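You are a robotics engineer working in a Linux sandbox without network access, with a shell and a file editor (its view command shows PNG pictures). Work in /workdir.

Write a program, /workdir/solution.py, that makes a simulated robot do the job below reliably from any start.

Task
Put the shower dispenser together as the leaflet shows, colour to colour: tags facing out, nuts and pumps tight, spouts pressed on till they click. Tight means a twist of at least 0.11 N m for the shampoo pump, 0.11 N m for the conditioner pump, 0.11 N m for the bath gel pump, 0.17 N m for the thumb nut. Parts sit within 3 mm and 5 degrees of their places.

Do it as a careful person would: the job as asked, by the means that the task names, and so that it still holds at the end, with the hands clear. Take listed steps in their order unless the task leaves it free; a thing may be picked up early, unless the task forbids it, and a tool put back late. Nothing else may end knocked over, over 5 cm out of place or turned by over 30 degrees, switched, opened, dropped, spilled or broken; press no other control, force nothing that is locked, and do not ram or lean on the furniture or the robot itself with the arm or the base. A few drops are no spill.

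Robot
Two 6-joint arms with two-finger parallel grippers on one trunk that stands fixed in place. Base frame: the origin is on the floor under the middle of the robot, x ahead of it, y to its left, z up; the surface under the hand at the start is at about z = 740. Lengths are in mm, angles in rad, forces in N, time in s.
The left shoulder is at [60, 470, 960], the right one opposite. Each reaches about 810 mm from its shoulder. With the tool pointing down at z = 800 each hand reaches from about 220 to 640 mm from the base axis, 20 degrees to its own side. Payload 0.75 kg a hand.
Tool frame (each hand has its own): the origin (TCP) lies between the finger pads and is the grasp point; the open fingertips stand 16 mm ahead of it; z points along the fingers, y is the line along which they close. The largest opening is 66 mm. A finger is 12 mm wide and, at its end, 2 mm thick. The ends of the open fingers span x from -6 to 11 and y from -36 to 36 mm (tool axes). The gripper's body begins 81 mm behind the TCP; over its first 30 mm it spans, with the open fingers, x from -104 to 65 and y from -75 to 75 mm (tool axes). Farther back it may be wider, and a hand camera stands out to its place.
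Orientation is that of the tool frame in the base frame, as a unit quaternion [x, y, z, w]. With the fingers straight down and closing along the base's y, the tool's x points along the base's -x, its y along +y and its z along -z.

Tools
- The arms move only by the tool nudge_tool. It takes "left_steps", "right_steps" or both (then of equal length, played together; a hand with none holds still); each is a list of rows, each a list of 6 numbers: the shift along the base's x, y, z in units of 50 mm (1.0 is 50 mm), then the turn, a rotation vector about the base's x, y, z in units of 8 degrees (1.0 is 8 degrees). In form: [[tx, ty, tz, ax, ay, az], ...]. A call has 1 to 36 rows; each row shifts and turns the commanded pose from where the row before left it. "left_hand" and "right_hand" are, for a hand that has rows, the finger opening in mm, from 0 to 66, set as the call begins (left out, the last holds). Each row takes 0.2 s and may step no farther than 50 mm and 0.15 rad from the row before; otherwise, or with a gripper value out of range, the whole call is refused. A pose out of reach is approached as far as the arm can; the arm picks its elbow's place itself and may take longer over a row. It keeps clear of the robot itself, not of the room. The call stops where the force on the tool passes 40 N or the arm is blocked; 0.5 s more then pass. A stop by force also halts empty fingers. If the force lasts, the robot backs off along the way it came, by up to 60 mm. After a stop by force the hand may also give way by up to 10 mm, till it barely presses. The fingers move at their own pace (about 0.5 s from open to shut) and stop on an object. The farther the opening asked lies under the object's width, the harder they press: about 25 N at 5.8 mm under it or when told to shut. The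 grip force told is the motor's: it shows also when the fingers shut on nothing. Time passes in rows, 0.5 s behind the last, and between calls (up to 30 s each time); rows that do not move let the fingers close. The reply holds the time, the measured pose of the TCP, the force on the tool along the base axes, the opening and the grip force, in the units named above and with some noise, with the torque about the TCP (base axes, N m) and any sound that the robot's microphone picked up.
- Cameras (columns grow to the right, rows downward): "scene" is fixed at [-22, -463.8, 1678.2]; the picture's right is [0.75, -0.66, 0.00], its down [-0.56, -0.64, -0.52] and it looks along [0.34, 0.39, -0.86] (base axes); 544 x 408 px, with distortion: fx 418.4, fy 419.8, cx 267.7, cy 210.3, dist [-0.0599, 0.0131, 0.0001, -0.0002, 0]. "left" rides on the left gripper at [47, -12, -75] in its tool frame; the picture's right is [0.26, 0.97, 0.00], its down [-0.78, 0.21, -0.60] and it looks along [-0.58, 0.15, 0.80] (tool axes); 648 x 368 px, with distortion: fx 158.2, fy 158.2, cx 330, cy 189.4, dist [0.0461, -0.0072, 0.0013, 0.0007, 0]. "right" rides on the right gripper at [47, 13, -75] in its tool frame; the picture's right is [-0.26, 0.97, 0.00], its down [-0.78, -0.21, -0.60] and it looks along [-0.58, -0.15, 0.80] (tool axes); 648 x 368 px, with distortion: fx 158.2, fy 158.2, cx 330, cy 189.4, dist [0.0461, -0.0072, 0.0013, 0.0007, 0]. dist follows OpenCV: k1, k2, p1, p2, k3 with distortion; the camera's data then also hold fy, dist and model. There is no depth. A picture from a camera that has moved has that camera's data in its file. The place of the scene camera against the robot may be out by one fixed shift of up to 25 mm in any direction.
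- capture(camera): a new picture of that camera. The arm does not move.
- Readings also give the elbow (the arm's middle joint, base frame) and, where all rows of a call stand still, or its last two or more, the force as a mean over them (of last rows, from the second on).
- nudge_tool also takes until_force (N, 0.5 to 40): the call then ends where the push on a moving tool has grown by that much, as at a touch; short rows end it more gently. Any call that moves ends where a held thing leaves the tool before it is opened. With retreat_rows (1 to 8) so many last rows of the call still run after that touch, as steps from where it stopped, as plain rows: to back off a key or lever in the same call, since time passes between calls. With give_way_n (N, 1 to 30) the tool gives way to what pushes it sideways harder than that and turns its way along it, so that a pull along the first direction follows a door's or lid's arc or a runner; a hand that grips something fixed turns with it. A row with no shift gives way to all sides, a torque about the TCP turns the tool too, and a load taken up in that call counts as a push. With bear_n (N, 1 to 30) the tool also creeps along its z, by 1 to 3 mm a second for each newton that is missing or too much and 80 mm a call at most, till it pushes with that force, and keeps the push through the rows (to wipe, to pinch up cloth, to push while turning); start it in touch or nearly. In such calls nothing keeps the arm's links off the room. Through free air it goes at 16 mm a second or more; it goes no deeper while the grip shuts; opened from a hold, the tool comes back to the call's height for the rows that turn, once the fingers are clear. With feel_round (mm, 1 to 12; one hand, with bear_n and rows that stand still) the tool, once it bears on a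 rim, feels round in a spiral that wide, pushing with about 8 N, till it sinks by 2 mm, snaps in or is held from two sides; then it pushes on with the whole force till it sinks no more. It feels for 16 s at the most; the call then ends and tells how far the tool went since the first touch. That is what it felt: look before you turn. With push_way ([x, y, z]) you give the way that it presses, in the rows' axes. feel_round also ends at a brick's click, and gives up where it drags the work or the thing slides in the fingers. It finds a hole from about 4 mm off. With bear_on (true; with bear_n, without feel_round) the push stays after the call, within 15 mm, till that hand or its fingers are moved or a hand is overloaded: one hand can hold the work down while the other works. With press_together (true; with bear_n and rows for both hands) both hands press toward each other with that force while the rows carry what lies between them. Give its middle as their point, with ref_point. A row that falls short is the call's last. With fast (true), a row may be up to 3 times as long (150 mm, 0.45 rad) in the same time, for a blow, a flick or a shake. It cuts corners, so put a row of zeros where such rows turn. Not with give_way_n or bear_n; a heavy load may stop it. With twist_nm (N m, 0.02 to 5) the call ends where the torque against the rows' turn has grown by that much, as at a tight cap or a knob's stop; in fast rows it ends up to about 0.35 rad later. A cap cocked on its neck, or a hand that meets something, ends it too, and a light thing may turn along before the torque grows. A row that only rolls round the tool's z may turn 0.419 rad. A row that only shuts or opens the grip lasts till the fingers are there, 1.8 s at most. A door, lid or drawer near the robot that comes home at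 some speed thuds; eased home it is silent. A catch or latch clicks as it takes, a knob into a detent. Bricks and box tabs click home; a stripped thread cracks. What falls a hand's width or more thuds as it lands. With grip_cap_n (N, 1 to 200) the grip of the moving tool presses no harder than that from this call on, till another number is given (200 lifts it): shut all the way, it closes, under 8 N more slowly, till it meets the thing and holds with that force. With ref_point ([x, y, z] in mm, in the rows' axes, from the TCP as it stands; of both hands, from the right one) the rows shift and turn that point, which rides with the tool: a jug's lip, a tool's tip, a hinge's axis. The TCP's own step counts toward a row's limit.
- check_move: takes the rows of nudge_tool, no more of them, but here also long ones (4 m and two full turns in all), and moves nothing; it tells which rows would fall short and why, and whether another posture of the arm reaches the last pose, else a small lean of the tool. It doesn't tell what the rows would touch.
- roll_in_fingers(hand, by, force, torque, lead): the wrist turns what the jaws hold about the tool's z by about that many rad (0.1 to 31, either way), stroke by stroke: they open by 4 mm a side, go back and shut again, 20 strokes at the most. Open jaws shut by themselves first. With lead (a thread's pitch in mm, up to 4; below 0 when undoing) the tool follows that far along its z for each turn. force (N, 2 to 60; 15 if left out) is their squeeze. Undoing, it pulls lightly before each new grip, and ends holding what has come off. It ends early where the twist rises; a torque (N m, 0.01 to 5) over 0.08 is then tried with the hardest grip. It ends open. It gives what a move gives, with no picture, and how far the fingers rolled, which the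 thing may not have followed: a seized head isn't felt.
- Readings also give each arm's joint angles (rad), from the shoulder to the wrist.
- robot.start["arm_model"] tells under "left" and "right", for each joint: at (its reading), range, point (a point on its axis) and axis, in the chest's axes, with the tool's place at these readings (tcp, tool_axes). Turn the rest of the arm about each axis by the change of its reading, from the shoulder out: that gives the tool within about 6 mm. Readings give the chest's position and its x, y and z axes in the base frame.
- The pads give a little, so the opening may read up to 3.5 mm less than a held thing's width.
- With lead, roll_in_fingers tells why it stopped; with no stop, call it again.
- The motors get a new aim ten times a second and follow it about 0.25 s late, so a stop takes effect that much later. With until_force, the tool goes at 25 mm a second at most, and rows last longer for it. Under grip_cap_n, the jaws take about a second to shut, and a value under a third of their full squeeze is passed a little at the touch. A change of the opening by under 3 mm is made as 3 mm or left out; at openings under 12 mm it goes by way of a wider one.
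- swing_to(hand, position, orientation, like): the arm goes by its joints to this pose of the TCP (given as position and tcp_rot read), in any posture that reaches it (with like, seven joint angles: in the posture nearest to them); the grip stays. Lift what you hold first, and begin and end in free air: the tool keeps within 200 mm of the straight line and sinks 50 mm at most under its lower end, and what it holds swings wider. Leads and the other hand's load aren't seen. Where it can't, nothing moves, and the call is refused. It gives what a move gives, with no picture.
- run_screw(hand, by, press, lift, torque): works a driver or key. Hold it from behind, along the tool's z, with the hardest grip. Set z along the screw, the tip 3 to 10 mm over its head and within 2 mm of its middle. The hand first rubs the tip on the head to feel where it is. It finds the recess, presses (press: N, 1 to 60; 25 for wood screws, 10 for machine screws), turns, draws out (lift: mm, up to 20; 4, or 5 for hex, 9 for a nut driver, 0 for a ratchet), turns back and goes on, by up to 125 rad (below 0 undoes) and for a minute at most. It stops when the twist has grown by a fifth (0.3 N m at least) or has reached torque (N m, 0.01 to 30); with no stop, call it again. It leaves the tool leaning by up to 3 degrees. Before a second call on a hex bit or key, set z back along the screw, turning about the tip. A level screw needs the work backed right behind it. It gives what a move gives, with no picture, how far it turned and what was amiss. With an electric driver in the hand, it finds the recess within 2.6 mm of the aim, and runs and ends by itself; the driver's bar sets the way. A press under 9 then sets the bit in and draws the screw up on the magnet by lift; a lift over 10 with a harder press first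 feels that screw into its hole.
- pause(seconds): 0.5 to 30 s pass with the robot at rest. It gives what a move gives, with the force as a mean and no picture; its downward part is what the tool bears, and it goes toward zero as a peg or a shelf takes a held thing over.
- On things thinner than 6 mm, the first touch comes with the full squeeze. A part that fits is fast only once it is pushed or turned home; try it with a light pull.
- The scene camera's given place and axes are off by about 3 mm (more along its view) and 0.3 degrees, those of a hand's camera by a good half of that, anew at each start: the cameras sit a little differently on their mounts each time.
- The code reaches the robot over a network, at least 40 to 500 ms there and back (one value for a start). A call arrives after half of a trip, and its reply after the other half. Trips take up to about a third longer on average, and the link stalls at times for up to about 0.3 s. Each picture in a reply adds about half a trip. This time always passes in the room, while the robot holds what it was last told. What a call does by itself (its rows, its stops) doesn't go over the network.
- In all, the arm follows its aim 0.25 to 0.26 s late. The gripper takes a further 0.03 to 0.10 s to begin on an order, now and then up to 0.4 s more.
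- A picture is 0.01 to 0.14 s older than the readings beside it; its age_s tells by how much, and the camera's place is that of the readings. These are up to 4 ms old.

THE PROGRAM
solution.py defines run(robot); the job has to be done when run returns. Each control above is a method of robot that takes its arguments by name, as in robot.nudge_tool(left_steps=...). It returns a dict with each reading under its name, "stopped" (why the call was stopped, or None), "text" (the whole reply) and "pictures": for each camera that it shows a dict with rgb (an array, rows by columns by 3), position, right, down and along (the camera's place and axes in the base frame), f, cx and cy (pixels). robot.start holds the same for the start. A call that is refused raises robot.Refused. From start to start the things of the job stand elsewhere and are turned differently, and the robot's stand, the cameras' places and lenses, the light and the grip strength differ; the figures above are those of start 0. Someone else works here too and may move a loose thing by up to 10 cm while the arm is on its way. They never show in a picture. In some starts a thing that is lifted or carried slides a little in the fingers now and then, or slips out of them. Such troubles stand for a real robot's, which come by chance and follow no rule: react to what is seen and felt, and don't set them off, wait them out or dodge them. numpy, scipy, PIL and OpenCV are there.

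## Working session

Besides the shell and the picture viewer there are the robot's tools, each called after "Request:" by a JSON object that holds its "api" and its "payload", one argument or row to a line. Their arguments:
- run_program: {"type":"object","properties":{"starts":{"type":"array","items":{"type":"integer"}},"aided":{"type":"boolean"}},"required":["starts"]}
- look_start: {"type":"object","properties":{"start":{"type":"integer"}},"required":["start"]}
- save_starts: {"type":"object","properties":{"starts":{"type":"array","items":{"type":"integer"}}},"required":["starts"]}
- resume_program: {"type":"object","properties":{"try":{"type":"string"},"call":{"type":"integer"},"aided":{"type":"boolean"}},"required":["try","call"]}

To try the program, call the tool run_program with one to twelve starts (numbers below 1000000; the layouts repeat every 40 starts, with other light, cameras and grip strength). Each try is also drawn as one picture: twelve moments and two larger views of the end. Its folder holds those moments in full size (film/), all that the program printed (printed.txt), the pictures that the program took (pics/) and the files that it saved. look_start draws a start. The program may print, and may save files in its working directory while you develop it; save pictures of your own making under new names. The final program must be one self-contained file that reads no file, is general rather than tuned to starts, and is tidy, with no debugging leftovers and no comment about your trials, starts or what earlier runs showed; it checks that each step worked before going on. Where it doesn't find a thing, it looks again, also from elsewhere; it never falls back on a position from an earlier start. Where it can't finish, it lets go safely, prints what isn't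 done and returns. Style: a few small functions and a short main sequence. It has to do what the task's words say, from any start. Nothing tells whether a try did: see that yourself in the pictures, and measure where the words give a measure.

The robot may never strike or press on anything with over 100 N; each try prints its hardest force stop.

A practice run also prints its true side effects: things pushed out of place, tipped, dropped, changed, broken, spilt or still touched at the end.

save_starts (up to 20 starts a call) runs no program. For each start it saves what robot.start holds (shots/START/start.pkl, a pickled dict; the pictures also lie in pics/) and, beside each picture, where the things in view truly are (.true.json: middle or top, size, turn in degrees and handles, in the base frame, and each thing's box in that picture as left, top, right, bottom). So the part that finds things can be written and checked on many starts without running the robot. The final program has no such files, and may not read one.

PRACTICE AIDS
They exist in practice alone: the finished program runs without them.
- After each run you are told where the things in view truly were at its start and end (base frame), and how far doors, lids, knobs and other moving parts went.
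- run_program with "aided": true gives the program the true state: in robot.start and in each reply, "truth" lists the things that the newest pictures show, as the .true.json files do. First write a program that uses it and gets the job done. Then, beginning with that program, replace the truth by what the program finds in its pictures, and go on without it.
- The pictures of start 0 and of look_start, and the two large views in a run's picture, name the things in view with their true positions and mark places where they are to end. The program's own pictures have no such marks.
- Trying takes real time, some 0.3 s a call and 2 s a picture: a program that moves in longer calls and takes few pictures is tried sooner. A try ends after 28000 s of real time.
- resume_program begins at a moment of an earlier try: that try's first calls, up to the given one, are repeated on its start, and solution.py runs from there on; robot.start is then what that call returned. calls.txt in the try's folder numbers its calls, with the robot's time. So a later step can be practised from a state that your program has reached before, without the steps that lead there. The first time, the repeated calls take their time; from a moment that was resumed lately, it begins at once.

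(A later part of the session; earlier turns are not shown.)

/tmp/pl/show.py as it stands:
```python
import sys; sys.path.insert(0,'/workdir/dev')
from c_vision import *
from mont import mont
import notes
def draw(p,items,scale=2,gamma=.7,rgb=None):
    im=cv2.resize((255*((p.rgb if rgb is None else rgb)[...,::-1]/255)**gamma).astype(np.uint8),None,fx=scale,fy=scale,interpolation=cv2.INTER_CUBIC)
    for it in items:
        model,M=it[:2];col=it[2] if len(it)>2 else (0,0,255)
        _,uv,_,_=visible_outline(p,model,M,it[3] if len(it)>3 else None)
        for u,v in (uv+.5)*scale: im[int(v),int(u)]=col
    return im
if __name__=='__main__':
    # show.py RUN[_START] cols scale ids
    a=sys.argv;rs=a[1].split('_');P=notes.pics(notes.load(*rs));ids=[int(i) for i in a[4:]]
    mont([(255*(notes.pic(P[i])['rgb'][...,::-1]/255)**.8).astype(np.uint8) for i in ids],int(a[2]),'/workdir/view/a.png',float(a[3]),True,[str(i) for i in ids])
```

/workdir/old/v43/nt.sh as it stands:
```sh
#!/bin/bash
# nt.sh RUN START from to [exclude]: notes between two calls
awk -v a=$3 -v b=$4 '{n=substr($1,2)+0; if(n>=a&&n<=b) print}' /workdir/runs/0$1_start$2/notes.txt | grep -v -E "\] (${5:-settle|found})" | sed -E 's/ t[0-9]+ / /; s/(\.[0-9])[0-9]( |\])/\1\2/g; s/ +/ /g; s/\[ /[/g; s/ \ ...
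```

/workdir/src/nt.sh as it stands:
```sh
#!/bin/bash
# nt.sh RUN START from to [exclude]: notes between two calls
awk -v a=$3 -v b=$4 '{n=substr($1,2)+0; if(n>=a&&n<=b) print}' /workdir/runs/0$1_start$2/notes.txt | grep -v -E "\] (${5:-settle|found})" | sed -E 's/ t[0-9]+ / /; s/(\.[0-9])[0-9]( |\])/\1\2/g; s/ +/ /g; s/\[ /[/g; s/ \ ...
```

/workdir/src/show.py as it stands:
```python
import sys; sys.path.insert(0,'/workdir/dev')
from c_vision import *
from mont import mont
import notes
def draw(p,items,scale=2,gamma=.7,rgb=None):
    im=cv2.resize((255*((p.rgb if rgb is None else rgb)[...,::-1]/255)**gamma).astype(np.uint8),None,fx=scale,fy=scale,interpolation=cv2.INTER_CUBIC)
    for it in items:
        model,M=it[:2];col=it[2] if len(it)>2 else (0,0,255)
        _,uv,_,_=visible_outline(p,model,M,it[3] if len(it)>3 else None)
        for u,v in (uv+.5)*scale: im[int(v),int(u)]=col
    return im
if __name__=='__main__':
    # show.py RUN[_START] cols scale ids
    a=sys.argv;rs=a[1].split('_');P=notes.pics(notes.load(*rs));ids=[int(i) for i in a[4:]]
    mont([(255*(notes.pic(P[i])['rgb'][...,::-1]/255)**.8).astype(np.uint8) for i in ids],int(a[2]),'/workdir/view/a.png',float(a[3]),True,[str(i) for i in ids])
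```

Request:
{"api": "run_program", "payload": {
  "starts": [262,267,272,273,275,276,277,264,240,241,269,270],
  "aided": true
}}

```text
start 262: the program ran to its end; ended at 1558 s after 809 calls; force stops 0; side effects: none; picture: runs/058_start262/film.png
truly, at the start (base frame, mm): dispenser holder middle [343.0, 100.0, 809.0], turned -90.0 degrees; shampoo refill middle [477.0, 303.0, 809.0], turned -170.0 degrees; shampoo tag middle [310.0, 445.0, 762.0], turned -65.0 degrees; conditioner refill middle [490.0, 80.0, 809.0], turned 157.0 degrees; conditioner tag middle [376.0, 304.0, 762.0], turned -65.0 degrees; bath gel refill middle [458.0, 565.0, 809.0], turned 131.0 degrees; bath gel tag middle [343.0, 374.0, 762.0], turned -65.0 degrees; lock plate middle [200.0, 290.0, 755.0], turned -88.0 degrees; shampoo pump middle [310.0, -77.0, 751.0], turned 87.0 degrees; shampoo spout middle [339.0, -349.0, 750.0], turned -45.0 degrees; conditioner pump middle [264.0, -6.0, 754.0], turned -105.0 degrees; conditioner spout middle [230.0, -192.0, 750.0], turned -99.0 degrees; bath gel pump middle [412.0, -234.0, 753.0], turned -113.0 degrees; bath gel spout middle [440.0, -78.0, 750.0], turned -155.0 degrees; thumb nut middle [463.0, -13.0, 746.0], turned -2.0 degrees; thumb nut middle [277.0, -143.0, 746.0], turned 12.0 degrees
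truly, at the end (base frame, mm): dispenser holder middle [341.0, 102.0, 809.0], turned -92.0 degrees; shampoo refill middle [349.0, 176.0, 817.0], turned 87.0 degrees; shampoo tag middle [298.0, 178.0, 765.0], turned -92.0 degrees; conditioner refill middle [347.0, 102.0, 817.0], turned -2.0 degrees; conditioner tag middle [296.0, 103.0, 765.0], turned -92.0 degrees; bath gel refill middle [344.0, 27.0, 817.0], turned -1.0 degrees; bath gel tag middle [294.0, 29.0, 765.0], turned -92.0 degrees; lock plate middle [347.0, 103.0, 864.0], turned -92.0 degrees; shampoo pump middle [349.0, 176.0, 835.0], turned 80.0 degrees; shampoo spout middle [336.0, 177.0, 908.0], turned -91.0 degrees; conditioner pump middle [347.0, 102.0, 835.0], turned 87.0 degrees; conditioner spout middle [334.0, 101.0, 908.0], turned -89.0 degrees; bath gel pump middle [344.0, 27.0, 835.0], turned 175.0 degrees; bath gel spout middle [331.0, 27.0, 908.0], turned -89.0 degrees; thumb nut middle [343.0, -26.0, 873.0], turned -66.0 degrees; thumb nut middle [350.0, 230.0, 873.0], turned -90.0 degrees

start 267: the program ran to its end; ended at 2162 s after 898 calls; force stops 0; side effects: none; picture: runs/058_start267/film.png
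truly, at the start (base frame, mm): dispenser holder middle [469.0, 51.0, 809.0], turned -13.0 degrees; shampoo refill middle [526.0, 433.0, 809.0], turned -45.0 degrees; shampoo tag middle [431.0, 348.0, 762.0], turned -99.0 degrees; conditioner refill middle [516.0, 215.0, 809.0], turned -65.0 degrees; conditioner tag middle [405.0, 194.0, 762.0], turned -99.0 degrees; bath gel refill middle [262.0, 462.0, 809.0], turned 104.0 degrees; bath gel tag middle [418.0, 271.0, 762.0], turned -99.0 degrees; lock plate middle [270.0, 233.0, 755.0], turned -92.0 degrees; shampoo pump middle [434.0, -307.0, 751.0], turned -172.0 degrees; shampoo spout middle [277.0, -156.0, 750.0], turned -83.0 degrees; conditioner pump middle [446.0, -491.0, 753.0], turned -111.0 degrees; conditioner spout middle [367.0, -445.0, 750.0], turned -136.0 degrees; bath gel pump middle [396.0, -197.0, 751.0], turned 168.0 degrees; bath gel spout middle [252.0, -81.0, 750.0], turned -65.0 degrees; thumb nut middle [581.0, -121.0, 746.0], turned 86.0 degrees; thumb nut middle [370.0, -135.0, 746.0], turned 60.0 degrees
truly, at the end (base frame, mm): dispenser holder middle [409.0, -22.0, 809.0], turned -39.0 degrees; shampoo refill middle [354.0, 30.0, 817.0], turned -39.0 degrees; shampoo tag middle [322.0, -10.0, 765.0], turned -39.0 degrees; conditioner refill middle [412.0, -18.0, 817.0], turned 49.0 degrees; conditioner tag middle [380.0, -57.0, 765.0], turned -39.0 degrees; bath gel refill middle [470.0, -65.0, 817.0], turned -40.0 degrees; bath gel tag middle [439.0, -105.0, 765.0], turned -39.0 degrees; lock plate middle [412.0, -17.0, 864.0], turned 141.0 degrees; shampoo pump middle [354.0, 30.0, 835.0], turned 115.0 degrees; shampoo spout middle [346.0, 20.0, 908.0], turned -39.0 degrees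; conditioner pump middle [412.0, -18.0, 835.0], turned 127.0 degrees; conditioner spout middle [404.0, -28.0, 908.0], turned -40.0 degrees; bath gel pump middle [470.0, -65.0, 835.0], turned 142.0 degrees; bath gel spout middle [462.0, -75.0, 908.0], turned -38.0 degrees; thumb nut middle [512.0, -99.0, 873.0], turned 91.0 degrees; thumb nut middle [313.0, 63.0, 873.0], turned 114.0 degrees

start 272: the program ran to its end; ended at 1721 s after 783 calls; force stops 0; side effects: none; picture: runs/058_start272/film.png
truly, at the start (base frame, mm): dispenser holder middle [473.0, 10.0, 809.0], turned 166.0 degrees; shampoo refill middle [471.0, 205.0, 809.0], turned -78.0 degrees; shampoo tag middle [398.0, 336.0, 762.0], turned -98.0 degrees; conditioner refill middle [435.0, 450.0, 809.0], turned 153.0 degrees; conditioner tag middle [376.0, 181.0, 762.0], turned -98.0 degrees; bath gel refill middle [607.0, 177.0, 809.0], turned 95.0 degrees; bath gel tag middle [387.0, 259.0, 762.0], turned -98.0 degrees; lock plate middle [268.0, 226.0, 755.0], turned -87.0 degrees; shampoo pump middle [335.0, -373.0, 751.0], turned 35.0 degrees; shampoo spout middle [252.0, -89.0, 750.0], turned -179.0 degrees; conditioner pump middle [286.0, -218.0, 751.0], turned -112.0 degrees; conditioner spout middle [449.0, -544.0, 750.0], turned -141.0 degrees; bath gel pump middle [506.0, -180.0, 751.0], turned -87.0 degrees; bath gel spout middle [612.0, -260.0, 750.0], turned 90.0 degrees; thumb nut middle [686.0, -322.0, 746.0], turned -135.0 degrees; thumb nut middle [277.0, -374.0, 746.0], turned 173.0 degrees
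truly, at the end (base frame, mm): dispenser holder middle [373.0, -70.0, 809.0], turned 172.0 degrees; shampoo refill middle [446.0, -86.0, 817.0], turned -100.0 degrees; shampoo tag middle [455.0, -36.0, 765.0], turned 172.0 degrees; conditioner refill middle [372.0, -75.0, 817.0], turned -100.0 degrees; conditioner tag middle [380.0, -25.0, 765.0], turned 172.0 degrees; bath gel refill middle [299.0, -64.0, 817.0], turned -10.0 degrees; bath gel tag middle [305.0, -13.0, 765.0], turned 171.0 degrees; lock plate middle [372.0, -76.0, 864.0], turned 172.0 degrees; shampoo pump middle [446.0, -86.0, 835.0], turned 173.0 degrees; shampoo spout middle [449.0, -73.0, 908.0], turned 169.0 degrees; conditioner pump middle [372.0, -75.0, 835.0], turned 172.0 degrees; conditioner spout middle [374.0, -62.0, 908.0], turned 172.0 degrees; bath gel pump middle [299.0, -64.0, 835.0], turned -158.0 degrees; bath gel spout middle [301.0, -51.0, 908.0], turned 172.0 degrees; thumb nut middle [246.0, -56.0, 873.0], turned 64.0 degrees; thumb nut middle [499.0, -94.0, 873.0], turned 23.0 degrees

start 273: the program ran to its end; ended at 1696 s after 880 calls; force stops 0; side effects: none; picture: runs/058_start273/film.png
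truly, at the start (base frame, mm): dispenser holder middle [445.0, 114.0, 809.0], turned -94.0 degrees; shampoo refill middle [595.0, 220.0, 809.0], turned 11.0 degrees; shampoo tag middle [468.0, 485.0, 762.0], turned -86.0 degrees; conditioner refill middle [578.0, 125.0, 809.0], turned -44.0 degrees; conditioner tag middle [478.0, 329.0, 762.0], turned -86.0 degrees; bath gel refill middle [629.0, 420.0, 809.0], turned 71.0 degrees; bath gel tag middle [473.0, 407.0, 762.0], turned -86.0 degrees; lock plate middle [289.0, 397.0, 755.0], turned -93.0 degrees; shampoo pump middle [615.0, -134.0, 753.0], turned 131.0 degrees; shampoo spout middle [637.0, -254.0, 750.0], turned 120.0 degrees; conditioner pump middle [601.0, 17.0, 751.0], turned -144.0 degrees; conditioner spout middle [383.0, -165.0, 750.0], turned 102.0 degrees; bath gel pump middle [316.0, -315.0, 751.0], turned -116.0 degrees; bath gel spout middle [452.0, -188.0, 750.0], turned -31.0 degrees; thumb nut middle [337.0, 172.0, 746.0], turned 135.0 degrees; thumb nut middle [348.0, -87.0, 746.0], turned 106.0 degrees
truly, at the end (base frame, mm): dispenser holder middle [421.0, 115.0, 809.0], turned -98.0 degrees; shampoo refill middle [436.0, 188.0, 817.0], turned 84.0 degrees; shampoo tag middle [385.0, 195.0, 765.0], turned -98.0 degrees; conditioner refill middle [426.0, 114.0, 817.0], turned -99.0 degrees; conditioner tag middle [376.0, 120.0, 765.0], turned -98.0 degrees; bath gel refill middle [416.0, 40.0, 817.0], turned -9.0 degrees; bath gel tag middle [366.0, 47.0, 765.0], turned -97.0 degrees; lock plate middle [426.0, 114.0, 864.0], turned -98.0 degrees; shampoo pump middle [436.0, 188.0, 835.0], turned 106.0 degrees; shampoo spout middle [423.0, 189.0, 908.0], turned -95.0 degrees;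 conditioner pump middle [426.0, 114.0, 835.0], turned 81.0 degrees; conditioner spout middle [413.0, 116.0, 908.0], turned -98.0 degrees; bath gel pump middle [416.0, 40.0, 835.0], turned 81.0 degrees; bath gel spout middle [403.0, 42.0, 908.0], turned -98.0 degrees; thumb nut middle [409.0, -13.0, 873.0], turned -69.0 degrees; thumb nut middle [443.0, 241.0, 873.0], turned -43.0 degrees

start 275: the program ran to its end; ended at 1438 s after 740 calls; force stops 0; side effects: none; picture: runs/058_start275/film.png
truly, at the start (base frame, mm): dispenser holder middle [468.0, -35.0, 809.0], turned 136.0 degrees; shampoo refill middle [468.0, 219.0, 809.0], turned 25.0 degrees; shampoo tag middle [401.0, 311.0, 762.0], turned -93.0 degrees; conditioner refill middle [327.0, 449.0, 809.0], turned 8.0 degrees; conditioner tag middle [394.0, 156.0, 762.0], turned -93.0 degrees; bath gel refill middle [493.0, 339.0, 809.0], turned -97.0 degrees; bath gel tag middle [398.0, 233.0, 762.0], turned -93.0 degrees; lock plate middle [251.0, 205.0, 755.0], turned -82.0 degrees; shampoo pump middle [560.0, -289.0, 755.0], turned -56.0 degrees; shampoo spout middle [411.0, -251.0, 750.0], turned 48.0 degrees; conditioner pump middle [523.0, -425.0, 751.0], turned -135.0 degrees; conditioner spout middle [314.0, -262.0, 750.0], turned 150.0 degrees; bath gel pump middle [570.0, -481.0, 751.0], turned -100.0 degrees; bath gel spout middle [360.0, -491.0, 750.0], turned 90.0 degrees; thumb nut middle [326.0, -369.0, 746.0], turned -43.0 degrees; thumb nut middle [272.0, -56.0, 746.0], turned -153.0 degrees
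truly, at the end (base frame, mm): dispenser holder middle [411.0, -57.0, 809.0], turned 132.0 degrees; shampoo refill middle [458.0, -116.0, 817.0], turned -49.0 degrees; shampoo tag middle [496.0, -83.0, 765.0], turned 132.0 degrees; conditioner refill middle [408.0, -60.0, 817.0], turned 41.0 degrees; conditioner tag middle [447.0, -26.0, 765.0], turned 132.0 degrees; bath gel refill middle [358.0, -4.0, 817.0], turned -140.0 degrees; bath gel tag middle [397.0, 30.0, 765.0], turned 132.0 degrees; lock plate middle [408.0, -61.0, 864.0], turned 132.0 degrees; shampoo pump middle [458.0, -116.0, 835.0], turned -147.0 degrees; shampoo spout middle [468.0, -108.0, 908.0], turned 131.0 degrees; conditioner pump middle [408.0, -60.0, 835.0], turned -135.0 degrees; conditioner spout middle [418.0, -51.0, 908.0], turned 132.0 degrees; bath gel pump middle [358.0, -4.0, 835.0], turned 132.0 degrees; bath gel spout middle [367.0, 5.0, 908.0], turned 133.0 degrees; thumb nut middle [493.0, -155.0, 873.0], turned -103.0 degrees; thumb nut middle [323.0, 36.0, 873.0], turned 164.0 degrees

start 276: the program ran to its end; ended at 1290 s after 735 calls; force stops 0; side effects: none; picture: runs/058_start276/film.png
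truly, at the start (base frame, mm): dispenser holder middle [402.0, -13.0, 809.0], turned -91.0 degrees; shampoo refill middle [547.0, 23.0, 809.0], turned 92.0 degrees; shampoo tag middle [424.0, 360.0, 762.0], turned -96.0 degrees; conditioner refill middle [513.0, 169.0, 809.0], turned 48.0 degrees; conditioner tag middle [409.0, 204.0, 762.0], turned -96.0 degrees; bath gel refill middle [538.0, 278.0, 809.0], turned -78.0 degrees; bath gel tag middle [417.0, 282.0, 762.0], turned -96.0 degrees; lock plate middle [245.0, 230.0, 755.0], turned -92.0 degrees; shampoo pump middle [270.0, -143.0, 751.0], turned 157.0 degrees; shampoo spout middle [573.0, -42.0, 750.0], turned 101.0 degrees; conditioner pump middle [251.0, -288.0, 751.0], turned 147.0 degrees; conditioner spout middle [629.0, -328.0, 750.0], turned 68.0 degrees; bath gel pump middle [313.0, -311.0, 751.0], turned -49.0 degrees; bath gel spout middle [321.0, -386.0, 750.0], turned 98.0 degrees; thumb nut middle [375.0, -499.0, 746.0], turned -94.0 degrees; thumb nut middle [540.0, -191.0, 746.0], turned 47.0 degrees
truly, at the end (base frame, mm): dispenser holder middle [400.0, -12.0, 809.0], turned -90.0 degrees; shampoo refill middle [406.0, 63.0, 817.0], turned 89.0 degrees; shampoo tag middle [354.0, 62.0, 765.0], turned -90.0 degrees; conditioner refill middle [405.0, -12.0, 817.0], turned -92.0 degrees; conditioner tag middle [354.0, -13.0, 765.0], turned -91.0 degrees; bath gel refill middle [405.0, -87.0, 817.0], turned -92.0 degrees; bath gel tag middle [354.0, -88.0, 765.0], turned -90.0 degrees; lock plate middle [405.0, -13.0, 864.0], turned -90.0 degrees; shampoo pump middle [406.0, 63.0, 835.0], turned 106.0 degrees; shampoo spout middle [393.0, 63.0, 908.0], turned -89.0 degrees; conditioner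 pump middle [405.0, -12.0, 835.0], turned 78.0 degrees; conditioner spout middle [392.0, -12.0, 908.0], turned -91.0 degrees; bath gel pump middle [405.0, -87.0, 835.0], turned 91.0 degrees; bath gel spout middle [392.0, -87.0, 908.0], turned -90.0 degrees; thumb nut middle [404.0, -140.0, 873.0], turned -48.0 degrees; thumb nut middle [406.0, 116.0, 873.0], turned 165.0 degrees

start 277: the program ran to its end; ended at 483 s after 215 calls; force stops 6, the hardest at 63 N; side effects: none; picture: runs/058_start277/film.png
truly, at the start (base frame, mm): dispenser holder middle [441.0, -33.0, 809.0], turned -93.0 degrees; shampoo refill middle [586.0, -9.0, 809.0], turned -35.0 degrees; shampoo tag middle [518.0, 389.0, 762.0], turned -120.0 degrees; conditioner refill middle [576.0, 124.0, 809.0], turned 40.0 degrees; conditioner tag middle [440.0, 254.0, 762.0], turned -120.0 degrees; bath gel refill middle [651.0, 449.0, 809.0], turned 52.0 degrees; bath gel tag middle [479.0, 322.0, 762.0], turned -120.0 degrees; lock plate middle [305.0, 222.0, 755.0], turned -92.0 degrees; shampoo pump middle [542.0, -452.0, 753.0], turned 173.0 degrees; shampoo spout middle [389.0, -252.0, 750.0], turned -116.0 degrees; conditioner pump middle [606.0, -140.0, 751.0], turned -144.0 degrees; conditioner spout middle [317.0, -33.0, 750.0], turned 170.0 degrees; bath gel pump middle [617.0, -351.0, 751.0], turned 7.0 degrees; bath gel spout middle [443.0, -377.0, 750.0], turned 71.0 degrees; thumb nut middle [336.0, -406.0, 746.0], turned -128.0 degrees; thumb nut middle [317.0, -342.0, 746.0], turned 135.0 degrees
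truly, at the end (base frame, mm): dispenser holder middle [428.0, 56.0, 809.0], turned -92.0 degrees; shampoo refill middle [586.0, -9.0, 809.0], turned -35.0 degrees; shampoo tag middle [519.0, 388.0, 762.0], turned -121.0 degrees; conditioner refill middle [576.0, 124.0, 809.0], turned 40.0 degrees; conditioner tag middle [398.0, 63.0, 765.0], turned -134.0 degrees; bath gel refill middle [651.0, 449.0, 809.0], turned 52.0 degrees; bath gel tag middle [381.0, -18.0, 765.0], turned -91.0 degrees; lock plate middle [305.0, 222.0, 755.0], turned -92.0 degrees; shampoo pump middle [542.0, -452.0, 753.0], turned 173.0 degrees; shampoo spout middle [389.0, -252.0, 750.0], turned -116.0 degrees; conditioner pump middle [606.0, -140.0, 751.0], turned -144.0 degrees; conditioner spout middle [317.0, -33.0, 750.0], turned 170.0 degrees; bath gel pump middle [617.0, -351.0, 751.0], turned 7.0 degrees; bath gel spout middle [443.0, -377.0, 750.0], turned 71.0 degrees; thumb nut middle [336.0, -406.0, 746.0], turned -128.0 degrees; thumb nut middle [317.0, -342.0, 746.0], turned 135.0 degrees
Stopped: the right arm was stopped: stopped in row 4 (right hand): the force on the tool passed its limit at 40 N (the readings are from after the stop); the commanded pose is now the measured one. Not done: shampoo tag, conditioner tag, shampoo refill, conditioner refill, bath gel refill, lock plate, thumb nut, thumb nut, shampoo pump, conditioner pump, bath gel pump, shampoo spout, conditioner spout, bath gel spout

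start 264: the program ran to its end; ended at 1455 s after 734 calls; force stops 0; side effects: none; picture: runs/058_start264/film.png
truly, at the start (base frame, mm): dispenser holder middle [399.0, -62.0, 809.0], turned -90.0 degrees; shampoo refill middle [497.0, 285.0, 809.0], turned -49.0 degrees; shampoo tag middle [396.0, 298.0, 762.0], turned -81.0 degrees; conditioner refill middle [569.0, 204.0, 809.0], turned 99.0 degrees; conditioner tag middle [420.0, 144.0, 762.0], turned -81.0 degrees; bath gel refill middle [573.0, 423.0, 809.0], turned -9.0 degrees; bath gel tag middle [408.0, 221.0, 762.0], turned -81.0 degrees; lock plate middle [279.0, 197.0, 755.0], turned -87.0 degrees; shampoo pump middle [314.0, -236.0, 751.0], turned -110.0 degrees; shampoo spout middle [580.0, -63.0, 750.0], turned 83.0 degrees; conditioner pump middle [474.0, -256.0, 751.0], turned 81.0 degrees; conditioner spout middle [563.0, -532.0, 750.0], turned 25.0 degrees; bath gel pump middle [410.0, -303.0, 754.0], turned 71.0 degrees; thumb nut middle [334.0, -342.0, 746.0], turned -92.0 degrees; thumb nut middle [305.0, -54.0, 746.0], turned 128.0 degrees; tag stand middle [408.0, 221.0, 747.0], turned -81.0 degrees
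truly, at the end (base frame, mm): dispenser holder middle [402.0, -61.0, 809.0], turned -91.0 degrees; shampoo refill middle [408.0, 13.0, 817.0], turned 88.0 degrees; shampoo tag middle [358.0, 15.0, 765.0], turned -91.0 degrees; conditioner refill middle [407.0, -61.0, 817.0], turned 88.0 degrees; conditioner tag middle [356.0, -60.0, 765.0], turned -91.0 degrees; bath gel refill middle [406.0, -136.0, 817.0], turned -3.0 degrees; bath gel tag middle [355.0, -135.0, 765.0], turned -91.0 degrees; lock plate middle [408.0, -62.0, 864.0], turned 89.0 degrees; shampoo pump middle [408.0, 13.0, 835.0], turned 94.0 degrees; shampoo spout middle [395.0, 13.0, 908.0], turned -89.0 degrees; conditioner pump middle [407.0, -61.0, 835.0], turned -104.0 degrees; conditioner spout middle [394.0, -61.0, 908.0], turned -91.0 degrees; bath gel pump middle [406.0, -136.0, 835.0], turned 128.0 degrees; bath gel spout middle [393.0, -136.0, 908.0], turned -93.0 degrees; thumb nut middle [409.0, 67.0, 873.0], turned 97.0 degrees; thumb nut middle [405.0, -189.0, 873.0], turned -12.0 degrees

start 240: the program ran to its end; ended at 1517 s after 807 calls; force stops 0; side effects: none; picture: runs/058_start240/film.png
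truly, at the start (base frame, mm): dispenser holder middle [378.0, -17.0, 809.0], turned -34.0 degrees; shampoo refill middle [510.0, 406.0, 809.0], turned -137.0 degrees; shampoo tag middle [388.0, 427.0, 762.0], turned -95.0 degrees; conditioner refill middle [347.0, 161.0, 809.0], turned 35.0 degrees; conditioner tag middle [375.0, 271.0, 762.0], turned -95.0 degrees; bath gel refill middle [466.0, 233.0, 809.0], turned 118.0 degrees; bath gel tag middle [381.0, 349.0, 762.0], turned -95.0 degrees; lock plate middle [273.0, 373.0, 755.0], turned -77.0 degrees; shampoo pump middle [384.0, -379.0, 751.0], turned 116.0 degrees; shampoo spout middle [250.0, -351.0, 750.0], turned -43.0 degrees; conditioner pump middle [236.0, -197.0, 751.0], turned -76.0 degrees; conditioner spout middle [465.0, -389.0, 750.0], turned 35.0 degrees; bath gel pump middle [548.0, -303.0, 751.0], turned -178.0 degrees; bath gel spout middle [401.0, -186.0, 750.0], turned -105.0 degrees; thumb nut middle [573.0, -294.0, 746.0], turned -131.0 degrees; thumb nut middle [329.0, -294.0, 746.0], turned 82.0 degrees
truly, at the end (base frame, mm): dispenser holder middle [376.0, -21.0, 809.0], turned -34.0 degrees; shampoo refill middle [316.0, 24.0, 817.0], turned -122.0 degrees; shampoo tag middle [288.0, -19.0, 765.0], turned -33.0 degrees; conditioner refill middle [378.0, -16.0, 817.0], turned -124.0 degrees; conditioner tag middle [350.0, -60.0, 765.0], turned -33.0 degrees; bath gel refill middle [441.0, -58.0, 817.0], turned -125.0 degrees; bath gel tag middle [412.0, -100.0, 765.0], turned -34.0 degrees; lock plate middle [379.0, -17.0, 864.0], turned 147.0 degrees; shampoo pump middle [316.0, 24.0, 835.0], turned -34.0 degrees; shampoo spout middle [309.0, 13.0, 908.0], turned -32.0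 degrees; conditioner pump middle [378.0, -16.0, 835.0], turned 161.0 degrees; conditioner spout middle [372.0, -27.0, 908.0], turned -31.0 degrees; bath gel pump middle [441.0, -58.0, 835.0], turned -133.0 degrees; bath gel spout middle [435.0, -70.0, 908.0], turned -30.0 degrees; thumb nut middle [485.0, -88.0, 873.0], turned 120.0 degrees; thumb nut middle [272.0, 54.0, 873.0], turned -129.0 degrees

start 241: the program ran to its end; ended at 1465 s after 781 calls; force stops 0; side effects: none; picture: runs/058_start241/film.png
truly, at the start (base frame, mm): dispenser holder middle [409.0, -52.0, 809.0], turned 91.0 degrees; shampoo refill middle [347.0, 502.0, 809.0], turned 121.0 degrees; shampoo tag middle [367.0, 375.0, 762.0], turned -114.0 degrees; conditioner refill middle [447.0, 453.0, 809.0], turned 122.0 degrees; conditioner tag middle [302.0, 233.0, 762.0], turned -114.0 degrees; bath gel refill middle [537.0, 80.0, 809.0], turned -111.0 degrees; bath gel tag middle [335.0, 304.0, 762.0], turned -114.0 degrees; lock plate middle [206.0, 250.0, 755.0], turned -94.0 degrees; shampoo pump middle [365.0, -290.0, 753.0], turned -87.0 degrees; shampoo spout middle [488.0, -385.0, 750.0], turned 0.0 degrees; conditioner pump middle [223.0, -276.0, 760.0], turned -46.0 degrees; conditioner spout middle [230.0, -455.0, 750.0], turned 180.0 degrees; bath gel pump middle [223.0, -216.0, 751.0], turned 155.0 degrees; bath gel spout middle [548.0, -204.0, 750.0], turned -53.0 degrees; thumb nut middle [211.0, -296.0, 746.0], turned -77.0 degrees; thumb nut middle [310.0, -415.0, 746.0], turned -83.0 degrees
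truly, at the end (base frame, mm): dispenser holder middle [367.0, 25.0, 809.0], turned 88.0 degrees; shampoo refill middle [359.0, -50.0, 817.0], turned 175.0 degrees; shampoo tag middle [410.0, -51.0, 765.0], turned 88.0 degrees; conditioner refill middle [362.0, 25.0, 817.0], turned -3.0 degrees; conditioner tag middle [414.0, 24.0, 765.0], turned 88.0 degrees; bath gel refill middle [365.0, 100.0, 817.0], turned -3.0 degrees; bath gel tag middle [416.0, 99.0, 765.0], turned 88.0 degrees; lock plate middle [363.0, 26.0, 864.0], turned -92.0 degrees; shampoo pump middle [359.0, -50.0, 835.0], turned 89.0 degrees; shampoo spout middle [372.0, -51.0, 908.0], turned 86.0 degrees; conditioner pump middle [362.0, 25.0, 835.0], turned 90.0 degrees; conditioner spout middle [375.0, 24.0, 908.0], turned 86.0 degrees; bath gel pump middle [365.0, 100.0, 835.0], turned 105.0 degrees; bath gel spout middle [378.0, 100.0, 908.0], turned 88.0 degrees; thumb nut middle [367.0, 153.0, 873.0], turned -158.0 degrees; thumb nut middle [357.0, -103.0, 873.0], turned -9.0 degrees

start 269: the program ran to its end; ended at 1600 s after 858 calls; force stops 0; side effects: none; picture: runs/058_start269/film.png
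truly, at the start (base frame, mm): dispenser holder middle [599.0, -86.0, 809.0], turned -89.0 degrees; shampoo refill middle [646.0, 317.0, 809.0], turned -53.0 degrees; shampoo tag middle [489.0, 385.0, 762.0], turned -81.0 degrees; conditioner refill middle [592.0, 164.0, 809.0], turned -77.0 degrees; conditioner tag middle [513.0, 231.0, 762.0], turned -81.0 degrees; bath gel refill middle [417.0, 459.0, 809.0], turned 11.0 degrees; bath gel tag middle [501.0, 308.0, 762.0], turned -81.0 degrees; lock plate middle [360.0, 129.0, 755.0], turned -108.0 degrees; shampoo pump middle [383.0, -206.0, 751.0], turned -150.0 degrees; shampoo spout middle [287.0, -275.0, 750.0], turned 159.0 degrees; conditioner pump middle [319.0, -458.0, 751.0], turned -84.0 degrees; conditioner spout middle [507.0, -220.0, 750.0], turned -177.0 degrees; bath gel pump middle [302.0, -203.0, 751.0], turned -179.0 degrees; bath gel spout middle [303.0, -109.0, 750.0], turned -50.0 degrees; thumb nut middle [484.0, -86.0, 746.0], turned -178.0 degrees; thumb nut middle [367.0, -85.0, 746.0], turned -98.0 degrees
truly, at the end (base frame, mm): dispenser holder middle [436.0, -22.0, 809.0], turned -101.0 degrees; shampoo refill middle [456.0, 51.0, 817.0], turned -101.0 degrees; shampoo tag middle [406.0, 60.0, 765.0], turned -101.0 degrees; conditioner refill middle [442.0, -23.0, 817.0], turned -102.0 degrees; conditioner tag middle [392.0, -13.0, 765.0], turned -101.0 degrees; bath gel refill middle [427.0, -97.0, 817.0], turned 78.0 degrees; bath gel tag middle [377.0, -87.0, 765.0], turned -101.0 degrees; lock plate middle [442.0, -22.0, 864.0], turned -101.0 degrees; shampoo pump middle [456.0, 51.0, 835.0], turned 96.0 degrees; shampoo spout middle [444.0, 54.0, 908.0], turned -103.0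 degrees; conditioner pump middle [442.0, -23.0, 835.0], turned 80.0 degrees; conditioner spout middle [429.0, -20.0, 908.0], turned -103.0 degrees; bath gel pump middle [427.0, -97.0, 835.0], turned 78.0 degrees; bath gel spout middle [414.0, -94.0, 908.0], turned -103.0 degrees; thumb nut middle [417.0, -148.0, 873.0], turned -169.0 degrees; thumb nut middle [466.0, 103.0, 873.0], turned 97.0 degrees

start 270: the program ran to its end; ended at 1378 s after 758 calls; force stops 0; side effects: none; picture: runs/058_start270/film.png
truly, at the start (base frame, mm): dispenser holder middle [479.0, -25.0, 809.0], turned -124.0 degrees; shampoo refill middle [530.0, 420.0, 809.0], turned 30.0 degrees; shampoo tag middle [416.0, 330.0, 762.0], turned -105.0 degrees; conditioner refill middle [597.0, 330.0, 809.0], turned -174.0 degrees; conditioner tag middle [376.0, 179.0, 762.0], turned -105.0 degrees; bath gel refill middle [494.0, 244.0, 809.0], turned -144.0 degrees; bath gel tag middle [396.0, 255.0, 762.0], turned -105.0 degrees; lock plate middle [250.0, 82.0, 755.0], turned -97.0 degrees; shampoo pump middle [586.0, -401.0, 754.0], turned -96.0 degrees; shampoo spout middle [621.0, -241.0, 750.0], turned 54.0 degrees; conditioner pump middle [331.0, -483.0, 751.0], turned 161.0 degrees; conditioner spout middle [242.0, -215.0, 750.0], turned -57.0 degrees; bath gel pump middle [432.0, -311.0, 751.0], turned -44.0 degrees; bath gel spout middle [289.0, -126.0, 750.0], turned 155.0 degrees; thumb nut middle [353.0, -250.0, 746.0], turned 111.0 degrees; thumb nut middle [437.0, -379.0, 746.0], turned 83.0 degrees
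truly, at the end (base frame, mm): dispenser holder middle [408.0, 35.0, 809.0], turned -122.0 degrees; shampoo refill middle [452.0, 95.0, 817.0], turned -124.0 degrees; shampoo tag middle [409.0, 122.0, 765.0], turned -122.0 degrees; conditioner refill middle [412.0, 32.0, 817.0], turned 145.0 degrees; conditioner tag middle [369.0, 59.0, 765.0], turned -122.0 degrees; bath gel refill middle [372.0, -31.0, 817.0], turned 145.0 degrees; bath gel tag middle [329.0, -4.0, 765.0], turned -122.0 degrees; lock plate middle [413.0, 33.0, 864.0], turned 58.0 degrees; shampoo pump middle [452.0, 95.0, 835.0], turned 118.0 degrees; shampoo spout middle [441.0, 102.0, 908.0], turned -121.0 degrees; conditioner pump middle [412.0, 32.0, 835.0], turned -144.0 degrees; conditioner spout middle [401.0, 39.0, 908.0], turned -125.0 degrees; bath gel pump middle [372.0, -31.0, 835.0], turned -132.0 degrees; bath gel spout middle [361.0, -25.0, 908.0], turned -122.0 degrees; thumb nut middle [481.0, 140.0, 873.0], turned -134.0 degrees; pump stand middle [508.0, -382.0, 800.0], turned -91.0 degrees
```

```bash
cd /workdir/src; python3 sm.py 058; ./nt.sh 58 277 85 215 'settle|edges' | cut -c1-190 | head -100
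```

```text
#240/0 t1517 n808 stirs 12 cspout(0,1,0;3,0) bspout(1,0,0;4,0) H(-2,-4;0)
     shampoo spout: [699 t1312 p119] the right arm finds no clear way 
     shampoo spout: [720 t1352 p124] the right arm finds no clear way 
#241/1 t1465 n782 stirs 12 srefill(-0,0,0;-3,0) H(-42,77;-3)
#262/22 t1558 n810 stirs 15 cspout(1,1,0;3,0) bspout(0,1,0;3,0)
#264/24 t1455 n735 stirs 14
     shampoo refill: [233 t430 p61] the shampoo refill does not go in 
#267/27 t2162 n899 stirs 21 H(-60,-73;-26)
     shampoo pump: [525 t1271 p89] the shampoo pump does not go in 
     shampoo spout: [787 t1921 p117] the shampoo spout does not go in 
     conditioner spout: [856 t2073 p128] the fingers did not shut as they should 
#269/29 t1600 n859 stirs 16 H(-163,64;-12)
     shampoo pump: [501 t912 p93] the right arm was held up 
     shampoo spout: [734 t1359 p119] the shampoo spout does not go in 
     conditioner spout: [787 t1467 p127] the right arm finds no clear way 
#270/30 t1378 n759 stirs 15 crefill(0,-0,0;-3,0) brefill(0,-1,0;-3,0) cspout(0,-0,0;-3,0) H(-71,60;2)
#272/32 t1720 n784 stirs 9 sspout(-1,0,0;-3,0) H(-100,-80;6)
     shampoo refill: [188 t398 p52]  in row 6 (left hand): the held thing left the tool
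     shampoo refill: [201 t426 p55]  in row 5 (left hand): the held thing left the tool
     conditioner refill: [238 t499 p63]  in row 8 (left hand): the held thing left the tool
     bath gel refill: [280 t580 p71]  in row 8 (left hand): the held thing left the tool
#273/33 t1696 n881 stirs 11 sspout(1,-0,0;3,0) H(-24,1;-4)
     : [26 t60 p10] the right arm was held up 
     shampoo pump: [517 t993 p105] the left arm was held up 
     shampoo pump: [540 t1031 p107] the left arm was held up 
#275/35 t1438 n741 stirs 16 H(-57,-22;-4)
     thumb nut: [287 t514 p72]  in row 5 (left hand): the held thing left the tool
#276/36 t1290 n736 stirs 7
     conditioner refill: [171 t279 p52] the left arm was held up 
#277/37 t483 n216 stirs 2 13 missing ctag(-6,16,0;-42,69) H(-13,89;1)
     conditioner tag: [118 t228 p36]  in row 15 (left hand): the held thing left the tool
     conditioner tag: [185 t413 p67] the conditioner tag does not stay where it is seen 
     conditioner tag: [194 t437 p70]  in row 12 (right hand): the force on the tool passed its limit at 52 N (the readings are from after the stop)
     conditioner tag: [197 t443 p70]  in row 3 (right hand): the force on the tool passed its limit at 63 N (the readings are from after the stop)
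     conditioner tag: [200 t448 p70]  in row 3 (right hand): the force on the tool passed its limit at 40 N (the readings are from after the stop)
     conditioner tag: [203 t453 p70]  in row 5 (right hand): the force on the tool passed its limit at 54 N (the readings are from after the stop)
     conditioner tag: [206 t460 p70]  in row 5 (right hand): the force on the tool passed its limit at 52 N (the readings are from after the stop)
     conditioner tag: [209 t465 p70]  in row 4 (right hand): the force on the tool passed its limit at 40 N (the readings are from after the stop)
     >> Stopped: the right arm was stopped: stopped in row 4 (right hand): the force on the tool p
[86 p30] in hand bath gel tag [0.2 -0.0 0. 0.0 0.3 -0.3]
[86 p30] learn 0.9 400 before [-0.3 0.7 -0.1 0.0 -0.0 0.1] holder [429.2 56.1 -90.8] chi 1
[86 p30] hover TRUE [0.1 0.7 -0.1] yaw -0 tilt 0
[92 p30] sink [0.1 -0.2 11.4 -0.3 -0.1 0.0]
[93 p30] raked 0.7 [-0.1 -0.1 11.0 0.2 0.2 -0.0]
[96 p30] sink [-0.1 0.2 7.4 0.0 -0.0 -0.3]
[97 p30] raked 1 [-1.7 0.4 1.8 0.6 0.2 -0.4]
[99 p30] sink [0.9 0.0 0.0 -0.0 -0.2 0.1]
[100 p31] in hand bath gel tag [-0.0 -0.0 0.0 0.0 -0.0 -0.1]
[100 p31] passed 0.2 TRUE [1.3 3.8 0.1] yaw 1 tilt 0
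[102 p31] placed TRUE [0.6 1.9 0.] yaw 1 tilt 0
[103 p32] learn 0.9 386 before [1.1 1.5 -0.4 0.0 -0.0 0.7] holder [428.5 56.9 -91.1] chi 22
[103 p32] seat bath gel tag 1.0 80 -0.0 False
[105 p33] learn 0.8 434 before [1.1 -0.5 0.2 -0.3 0.2 0.4] holder [428.9 56.6 -91.2] chi 4
[105 p33] seat bath gel tag 1.0 56 -0.5 True
[105 p33] ===== conditioner tag real 340
[107 p34] locate conditioner tag 1.0 63 [1.4 0.3 -0.9 -0.6 0.1 -1.0] TRUE [0.2 -2.8 -1.2] yaw 1 tilt 0
[107 p34] ink -1 0.42
[107 p34] chose conditioner tag left 2.5 5 [382.6 57.6 748.] 16.0 0
[109 p35] locate conditioner tag 0.9 53 [0.2 1.5 -0.2 -0.0 0.1 0.6] TRUE [1.8 -3. -1.] yaw 0 tilt 0
[115 p35] grasp 5 3.4 33.2 [-0.2 -0.1 -0.6 0.0 0.0 0.0]
[117 p36] in hand conditioner tag [1.1 0.0 -0.0 0.0 -0.1 -0.0]
[118 p36] STOPPED stopped in row 15 (left hand): the held thing left the tool
[118 p36] TROUBLE the left arm was stopped: stopped in row 15 (left hand): the held thing left the tool
[126 p39] propped conditioner tag 0.6 61 [385.1 54.2 768.5 98.9 97.5 84.7]
[152 p51] edge 240.00
[152 p51] found lock plate [0.3 0.8] [305.4 222.6 752.5 -0.3 0.1 88.4]
[152 p51] found shampoo refill [0.5 0.9] [586.2 -8.0 739.5 -0.0 0.2 52.9]
[152 p51] found conditioner refill [0.5 0.9] [575.7 125.2 739.6 -0.0 0.0 43.1]
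[152 p51] found bath gel refill [0.5 0.8] [650.5 450.4 739.3 0.6 -0.1 56.4]
[152 p51] found shampoo pump [0.5 0.9] [528.7 -485.3 757.8 79.5 57.4 -84.9]
[152 p51] found conditioner pump [0.6 0.9] [583.9 -109.6 756.9 -88. 44.5 99.8]
[152 p51] found bath gel pump [0.2 0.7] [622.2 -386.2 756.5 60.0 67.6 -66.6]
[152 p51] found shampoo spout [0.7 0.8] [399.6 -256.6 740.9 -0.0 0.0 -117.1]
[152 p51] found conditioner spout [0.8 0.8] [315.3 -45.8 740.2 -0.0 0.0 170.6]
[152 p51] found bath gel spout [0.8 0.7] [429.4 -372. 741.0 -0.0 0.0 72.3]
[152 p51] found shampoo tag [0.4 0.6] [521.6 386.3 746.3 0.2 0.4 59.5]
[152 p51] found thumb nut [0.4 0.8] [335.3 -404.5 741.7 -0.0 0. -0.]
[152 p51] found thumb nut [0.4 0.9] [316.6 -340.4 741.3 -0.0 -0. 0.]
[152 p51] propped conditioner tag 0.7 67 [325.4 -488.9 900.5 -97.5 132.0 50.6]
[155 p52] locate conditioner tag 0.0 0 [0. 0. 0. 0. 0. 0.] TRUE [-544.7 65.5 -121.6] yaw -20 tilt 69
[161 p55] propped conditioner tag 0.7 62 [270.7 -634.8 965.0 -143.9 106.8 2.2]
[163 p56] locate conditioner tag 0.0 0 [0. 0. 0. 0. 0. 0.] TRUE [-700.3 113.3 -183.] yaw -60 tilt 69
[169 p59] propped conditioner tag 0.6 90 [217.3 -740.0 951.2 -132.1 77.3 47.1]
[171 p60] locate conditioner tag 0.0 0 [0. 0. 0. 0. 0. 0.] TRUE [-797.7 169.6 -173.2] yaw -73 tilt 69
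[177 p63] propped conditioner tag 0.7 71 [362.1 -885.4 940.0 44.7 97.2 -23.6]
[179 p64] locate conditioner tag 0.1 10 [2.6 -0.1 0.1 0.0 -0.0 2.8] TRUE [-959.4 0.7 -170.5] yaw 112 tilt 69
[183 p66] found conditioner tag [0.5 0.6] [403.8 -974.2 744.9 -0.5 -0.3 -149.0]
[185 p67] locate conditioner tag 0.4 38 [-15.6 -5.4 0.2 -0.0 0.5 124.1] TRUE [-1042.7 -11.6 2.8] yaw -108 tilt 69
[185 p67] TROUBLE the conditioner tag does not stay where it is seen 
[193 p70] propped conditioner tag 0.6 53 [419.8 -1042.5 903.8 134.1 61.4 35.1]
[193 p70] found conditioner tag [0.6 0.5] [428.0 -1125.8 745.1 0.4 0.2 95.8]
[194 p70] STOPPED stopped in row 12 (right hand): the force on the tool passed its limit at 52 N (the readings are from after the stop)
[194 p70] TROUBLE the right arm was stopped: stopped in row 12 (right hand): the force on the tool passed its limit at 52 N (the readings are from aft
[197 p70] STOPPED stopped in row 3 (right hand): the force on the tool passed its limit at 63 N (the readings are from after the stop)
[197 p70] TROUBLE the right arm was stopped: stopped in row 3 (right hand): the force on the tool passed its limit at 63 N (the readings are from afte
[200 p70] STOPPED stopped in row 3 (right hand): the force on the tool passed its limit at 40 N (the readings are from after the stop)
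[200 p70] TROUBLE the right arm was stopped: stopped in row 3 (right hand): the force on the tool passed its limit at 40 N (the readings are from afte
[203 p70] STOPPED stopped in row 5 (right hand): the force on the tool passed its limit at 54 N (the readings are from after the stop)
[203 p70] TROUBLE the right arm was stopped: stopped in row 5 (right hand): the force on the tool passed its limit at 54 N (the readings are from afte
[206 p70] STOPPED stopped in row 5 (right hand): the force on the tool passed its limit at 52 N (the readings are from after the stop)
[206 p70] TROUBLE the right arm was stopped: stopped in row 5 (right hand): the force on the tool passed its limit at 52 N (the readings are from afte
[209 p70] STOPPED stopped in row 4 (right hand): the force on the tool passed its limit at 40 N (the readings are from after the stop)
[209 p70] TROUBLE the right arm was stopped: stopped in row 4 (right hand): the force on the tool passed its limit at 40 N (the readings are from afte
[214 p71] learn 0.8 567 before [0.9 0.9 -0.0 0.0 0.2 0.3] holder [428.0 57.0 -91.4] chi 3
[214 p71] lean bath gel tag [66. 109. 43.] TRUE [0.6 1.9 0.] yaw 1 tilt 0
```

```bash
cd /workdir/src; python3 show.py 58_277 2 1 37 38 39 52 55 70; grep -h -B3 -A2 "held up \[" ../runs/058_start*/notes.txt | cut -c1-170; grep -c "late \[" ../runs/058_start*/notes.txt;  grep -h "\] late \[" ../runs/058_start*/notes.txt | cut -c1-100 | head -40; sed -n 288,350p c_vision.py
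```

```text
[499 t908 p93] edges 0.76 116
[499 t908 p93] in hand shampoo pump [ 0.17  0.1  -0.02 -0.11  0.89 -0.14]
[499 t908 p93] passed 1.08 TRUE [-0.9  1.5 -3.4] yaw 90 tilt 1
[500 t910 p93] held up [ 2.86  3.79 19.74  1.42 -2.59  0.13]
[501 t912 p93] TROUBLE the right arm was held up 
[502 t915 p93] chose shampoo pump right 2.14 33.10 [457.3   54.55 878.  ] 55.85 0
--
[22 t52 p9] learn 0.95 782 before [ 0.05 -0.04  0.27 -0.25  0.26  0.08] holder [449.96 109.67 -94.11] chi 1
[24 t55 p10] learn 0.82 306 before [ 0.15 -0.18  0.54 -0.    0.32  0.01] holder [449.87 109.7  -94.13] chi 4
[24 t55 p10] learn 0.96 918 before [-0.71  0.69 -0.27  0.3   0.07 -0.06] holder [450.28 109.95 -94.05] chi 1
[25 t59 p10] held up [-6.52 -9.42 16.91  0.05  0.12  0.32]
[26 t60 p10] TROUBLE the right arm was held up 
[30 t67 p11] sight holder 0.97 624 [458.83  91.96 731.47  -0.23  -0.79 -94.13]
--
[515 t989 p105] edges 0.73 112
[515 t989 p105] in hand shampoo pump [ 0.02 -0.02  0.   -0.15  0.28 -0.21]
[515 t989 p105] passed 0.14 TRUE [ 0.9 -0.9 -3.5] yaw 90 tilt 2
[516 t992 p105] held up [ 8.   -4.7  18.88 -1.26 -2.44 -0.  ]
[517 t993 p105] TROUBLE the left arm was held up 
[518 t997 p105] chose shampoo pump left 2.05 33.40 [441.71 183.25 878.  ] 54.90 0
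--
[537 t1026 p107] in hand shampoo pump [ 0.17  0.04 -0.03  0.04 -1.78  0.09]
[537 t1026 p107] passed 1.81 TRUE [ 0.8 -3.  -2. ] yaw 89 tilt 6
[538 t1028 p107] late [ 5.07 -6.29 18.08 -1.01 -2.47 -0.02]
[539 t1030 p107] held up [ 5.9  -5.41 18.77 -1.34 -2.63  0.15]
[540 t1031 p107] TROUBLE the left arm was held up 
[541 t1034 p107] chose shampoo pump left 4.90 33.40 [575.   316.26 762.5 ] 24.46 0
--
[167 t268 p51] grasp 46 45.70 22.60 [ 0.24  0.96 -1.84 -0.42  0.02 -0.22]
[169 t270 p52] edges 0.67 88
[169 t270 p52] in hand conditioner refill [ 1.52  0.32  0.04  0.21 -0.44 -0.27]
[170 t278 p52] held up [ 0.57 -1.41 24.39 -1.96 -1.05 -0.41]
[171 t279 p52] TROUBLE the left arm was held up 
[172 t280 p52] chose conditioner refill left 1.12 47.20 [401.75 -18.26 748.  ] 16.44 0
../runs/058_start240/notes.txt:5
../runs/058_start241/notes.txt:6
../runs/058_start262/notes.txt:5
../runs/058_start264/notes.txt:4
../runs/058_start267/notes.txt:11
../runs/058_start269/notes.txt:7
../runs/058_start270/notes.txt:7
../runs/058_start272/notes.txt:4
../runs/058_start273/notes.txt:6
../runs/058_start275/notes.txt:4
../runs/058_start276/notes.txt:5
../runs/058_start277/notes.txt:2
[255 t464 p65] late [ 0.43  1.74 14.42 -1.03 -0.46 -0.29]
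[569 t1072 p104] late [-3.02 -2.43 12.64 -0.69 -0.19 -0.42]
[630 t1531 p101] late [ 5.28  2.28 18.04  2.7  -2.43 -0.54]
[631 t1532 p101] late [ 5.18  2.27 18.43  2.64 -2.49 -0.49]
[632 t1534 p101] late [ 4.96  2.28 18.25  2.67 -2.47 -0.52]
[633 t1535 p101] late [ 4.56  2.47 18.3   2.6  -2.34 -0.3 ]
[634 t1537 p101] late [ 4.13  3.12 17.71  2.56 -2.16 -0.29]
[646 t1567 p104] late [-0.2  -0.98 13.67 -0.05 -0.73  0.47]
[649 t1571 p104] late [ 1.77 -1.34 11.84 -0.31 -0.44 -0.23]
[481 t881 p91] late [ 1.95 -1.1  14.19  1.97 -2.35 -1.05]
[569 t1032 p101] late [ 0.97 -1.71 16.1   2.54 -2.22 -0.07]
[601 t1082 p105] late [ 7.28 -4.12 10.12 -0.74 -1.56 -1.65]
[183 t297 p54] late [ 0.8   0.47 15.53 -1.11 -0.72 -0.42]
[707 t1304 p125] late [-1.37  0.03 16.06  0.51 -1.32  0.3 ]
[44 t102 p17] late [-2.49 -7.55 13.85  0.43 -0.53 -0.21]
[538 t1028 p107] late [ 5.07 -6.29 18.08 -1.01 -2.47 -0.02]
        depth = cKDTree(around[:, :2]).query(inside[:, :2])[0]
        for points, weight in ((inside[depth > 6.5], 1), (around, -1)):
            level = levels[abs(points[:, 2:] - levels).argmin(1)]
            chosen = spread_out(np.c_[points[:, :2], level][abs(points[:, 2] - level) < 3.6], 60)
            out.setdefault(material, []).extend((p[2], p[:2], weight / len(chosen)) for p in chosen)
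    return out


class Finder:
    """Lays the colours of some pictures over the table, level by level, and scans them for a shape."""

    def __init__(self, pictures, cameras, area):
        self.pictures, self.cameras, self.area = pictures, cameras, area
        self.maps = [colour_maps(p) for p in pictures]
        self.open = [{kind: np.full(p.size[::-1], 255, np.uint8) for kind in (*BAY, "grey", "high", "low")} for p in pictures]
        for picture, masks in zip(pictures, self.open):
            for (model, pose), kind in product(picture.screens, ("high", "low")):
                for k in range(len(model.pieces)):
                    blot(picture, masks[kind], apply(pose, model.points[model.piece == k]))

    def rule_out(self, thing):
        """Let nothing else be found in the pixels that a known thing explains or hides."""
        for k, (material, _) in enumerate(thing.model.pieces):
            points = apply(thing.pose, thing.model.points[thing.model.piece == k])
            for picture, camera, masks in zip(self.pictures, self.cameras, self.open):
                blot(picture, masks.get(material, masks["grey"]), apply(inv(camera), points))
                blot(picture, masks["low"], apply(inv(camera), points[points[:, 2] > TABLE + 36]))

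    def layer(self, material, level, cell, pad):
        """The share of the views that show the material, for each cell at that height."""
        x, y = (np.arange(low + (1.5 - pad) * cell, high + (pad + 4) * cell, 4 * cell) for low, high in (self.area[:2], self.area[2:]))
        grid = np.stack(np.meshgrid(x, y, TABLE + level, indexing="ij"), -1)[:, :, 0]
        total = np.zeros((2, 4 * len(x), 4 * len(y)), np.float32)
        for picture, camera, maps, masks in zip(self.pictures, self.cameras, self.maps, self.open):
            points = apply(inv(camera), grid)
            weight = (points[..., 2] > 0.3 * norm(points, axis=-1)) * (300 / np.clip(norm(points, axis=-1), 200, 600)) ** 3
            uv, weight = (cv2.resize(a.astype(np.float32), None, fx=4, fy=4) for a in (picture.pixels(points), weight))
            weight *= cv2.remap(masks.get(material, masks["grey"]) & masks["low" if level < 36 else "high"], uv, None, cv2.INTER_NEAREST)
            total[0] += weight * cv2.remap(maps[material], uv, None, cv2.INTER_LINEAR)
            total[1] += weight
        return cv2.GaussianBlur(((total[0] / 255 + 3) / (total[1] + 10)) ** 2, (0, 0), 0.5)

    def table_edge(self):
        """The x at which the wood begins."""
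        rows = (self.layer("wood", 0, 5.0, 0) > 0.5).sum(1)
        return self.area[0] + 5.0 * np.argmax(rows > 0.3 * rows.max())

    def scan(self, thing, rest, count=4):
        """The likeliest poses of a thing that rests in a given way, each with its score."""
        cell, spots = (3.0 if thing.model.radius < 80 else 6.0), probes(thing.looks(rest), rest)
        pad = int(max(norm(xy) for group in spots.values() for _, xy, _ in group) / cell) + 2
        layers = {(m, level): self.layer(m, level, cell, pad) for m in spots for level in {spot[0] for spot in spots[m]}}
        nx, ny = (int((high - low) / cell) for low, high in (self.area[:2], self.area[2:]))
        span = 2 * np.pi / (len(thing.alike) if abs(rest[2, 2]) > 0.9 else 1)
        best, best_yaw = np.zeros((nx, ny), np.float32), np.zeros((nx, ny))
        for yaw in np.arange(0, span, 2 / pad):
            score, spin = 1, turn(2, yaw)[:2, :2] / cell
            for material, group in spots.items():
                match = np.zeros((nx, ny), np.float32)
                for level, xy, weight in group:
                    i, j = (spin @ xy + pad).round().astype(int)
                    cv2.scaleAdd(layers[material, level][i:i + nx, j:j + ny], weight, match, match)
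                score = score * np.maximum(match if material == thing.model.material[0] else 0.4 + match, 0)
```

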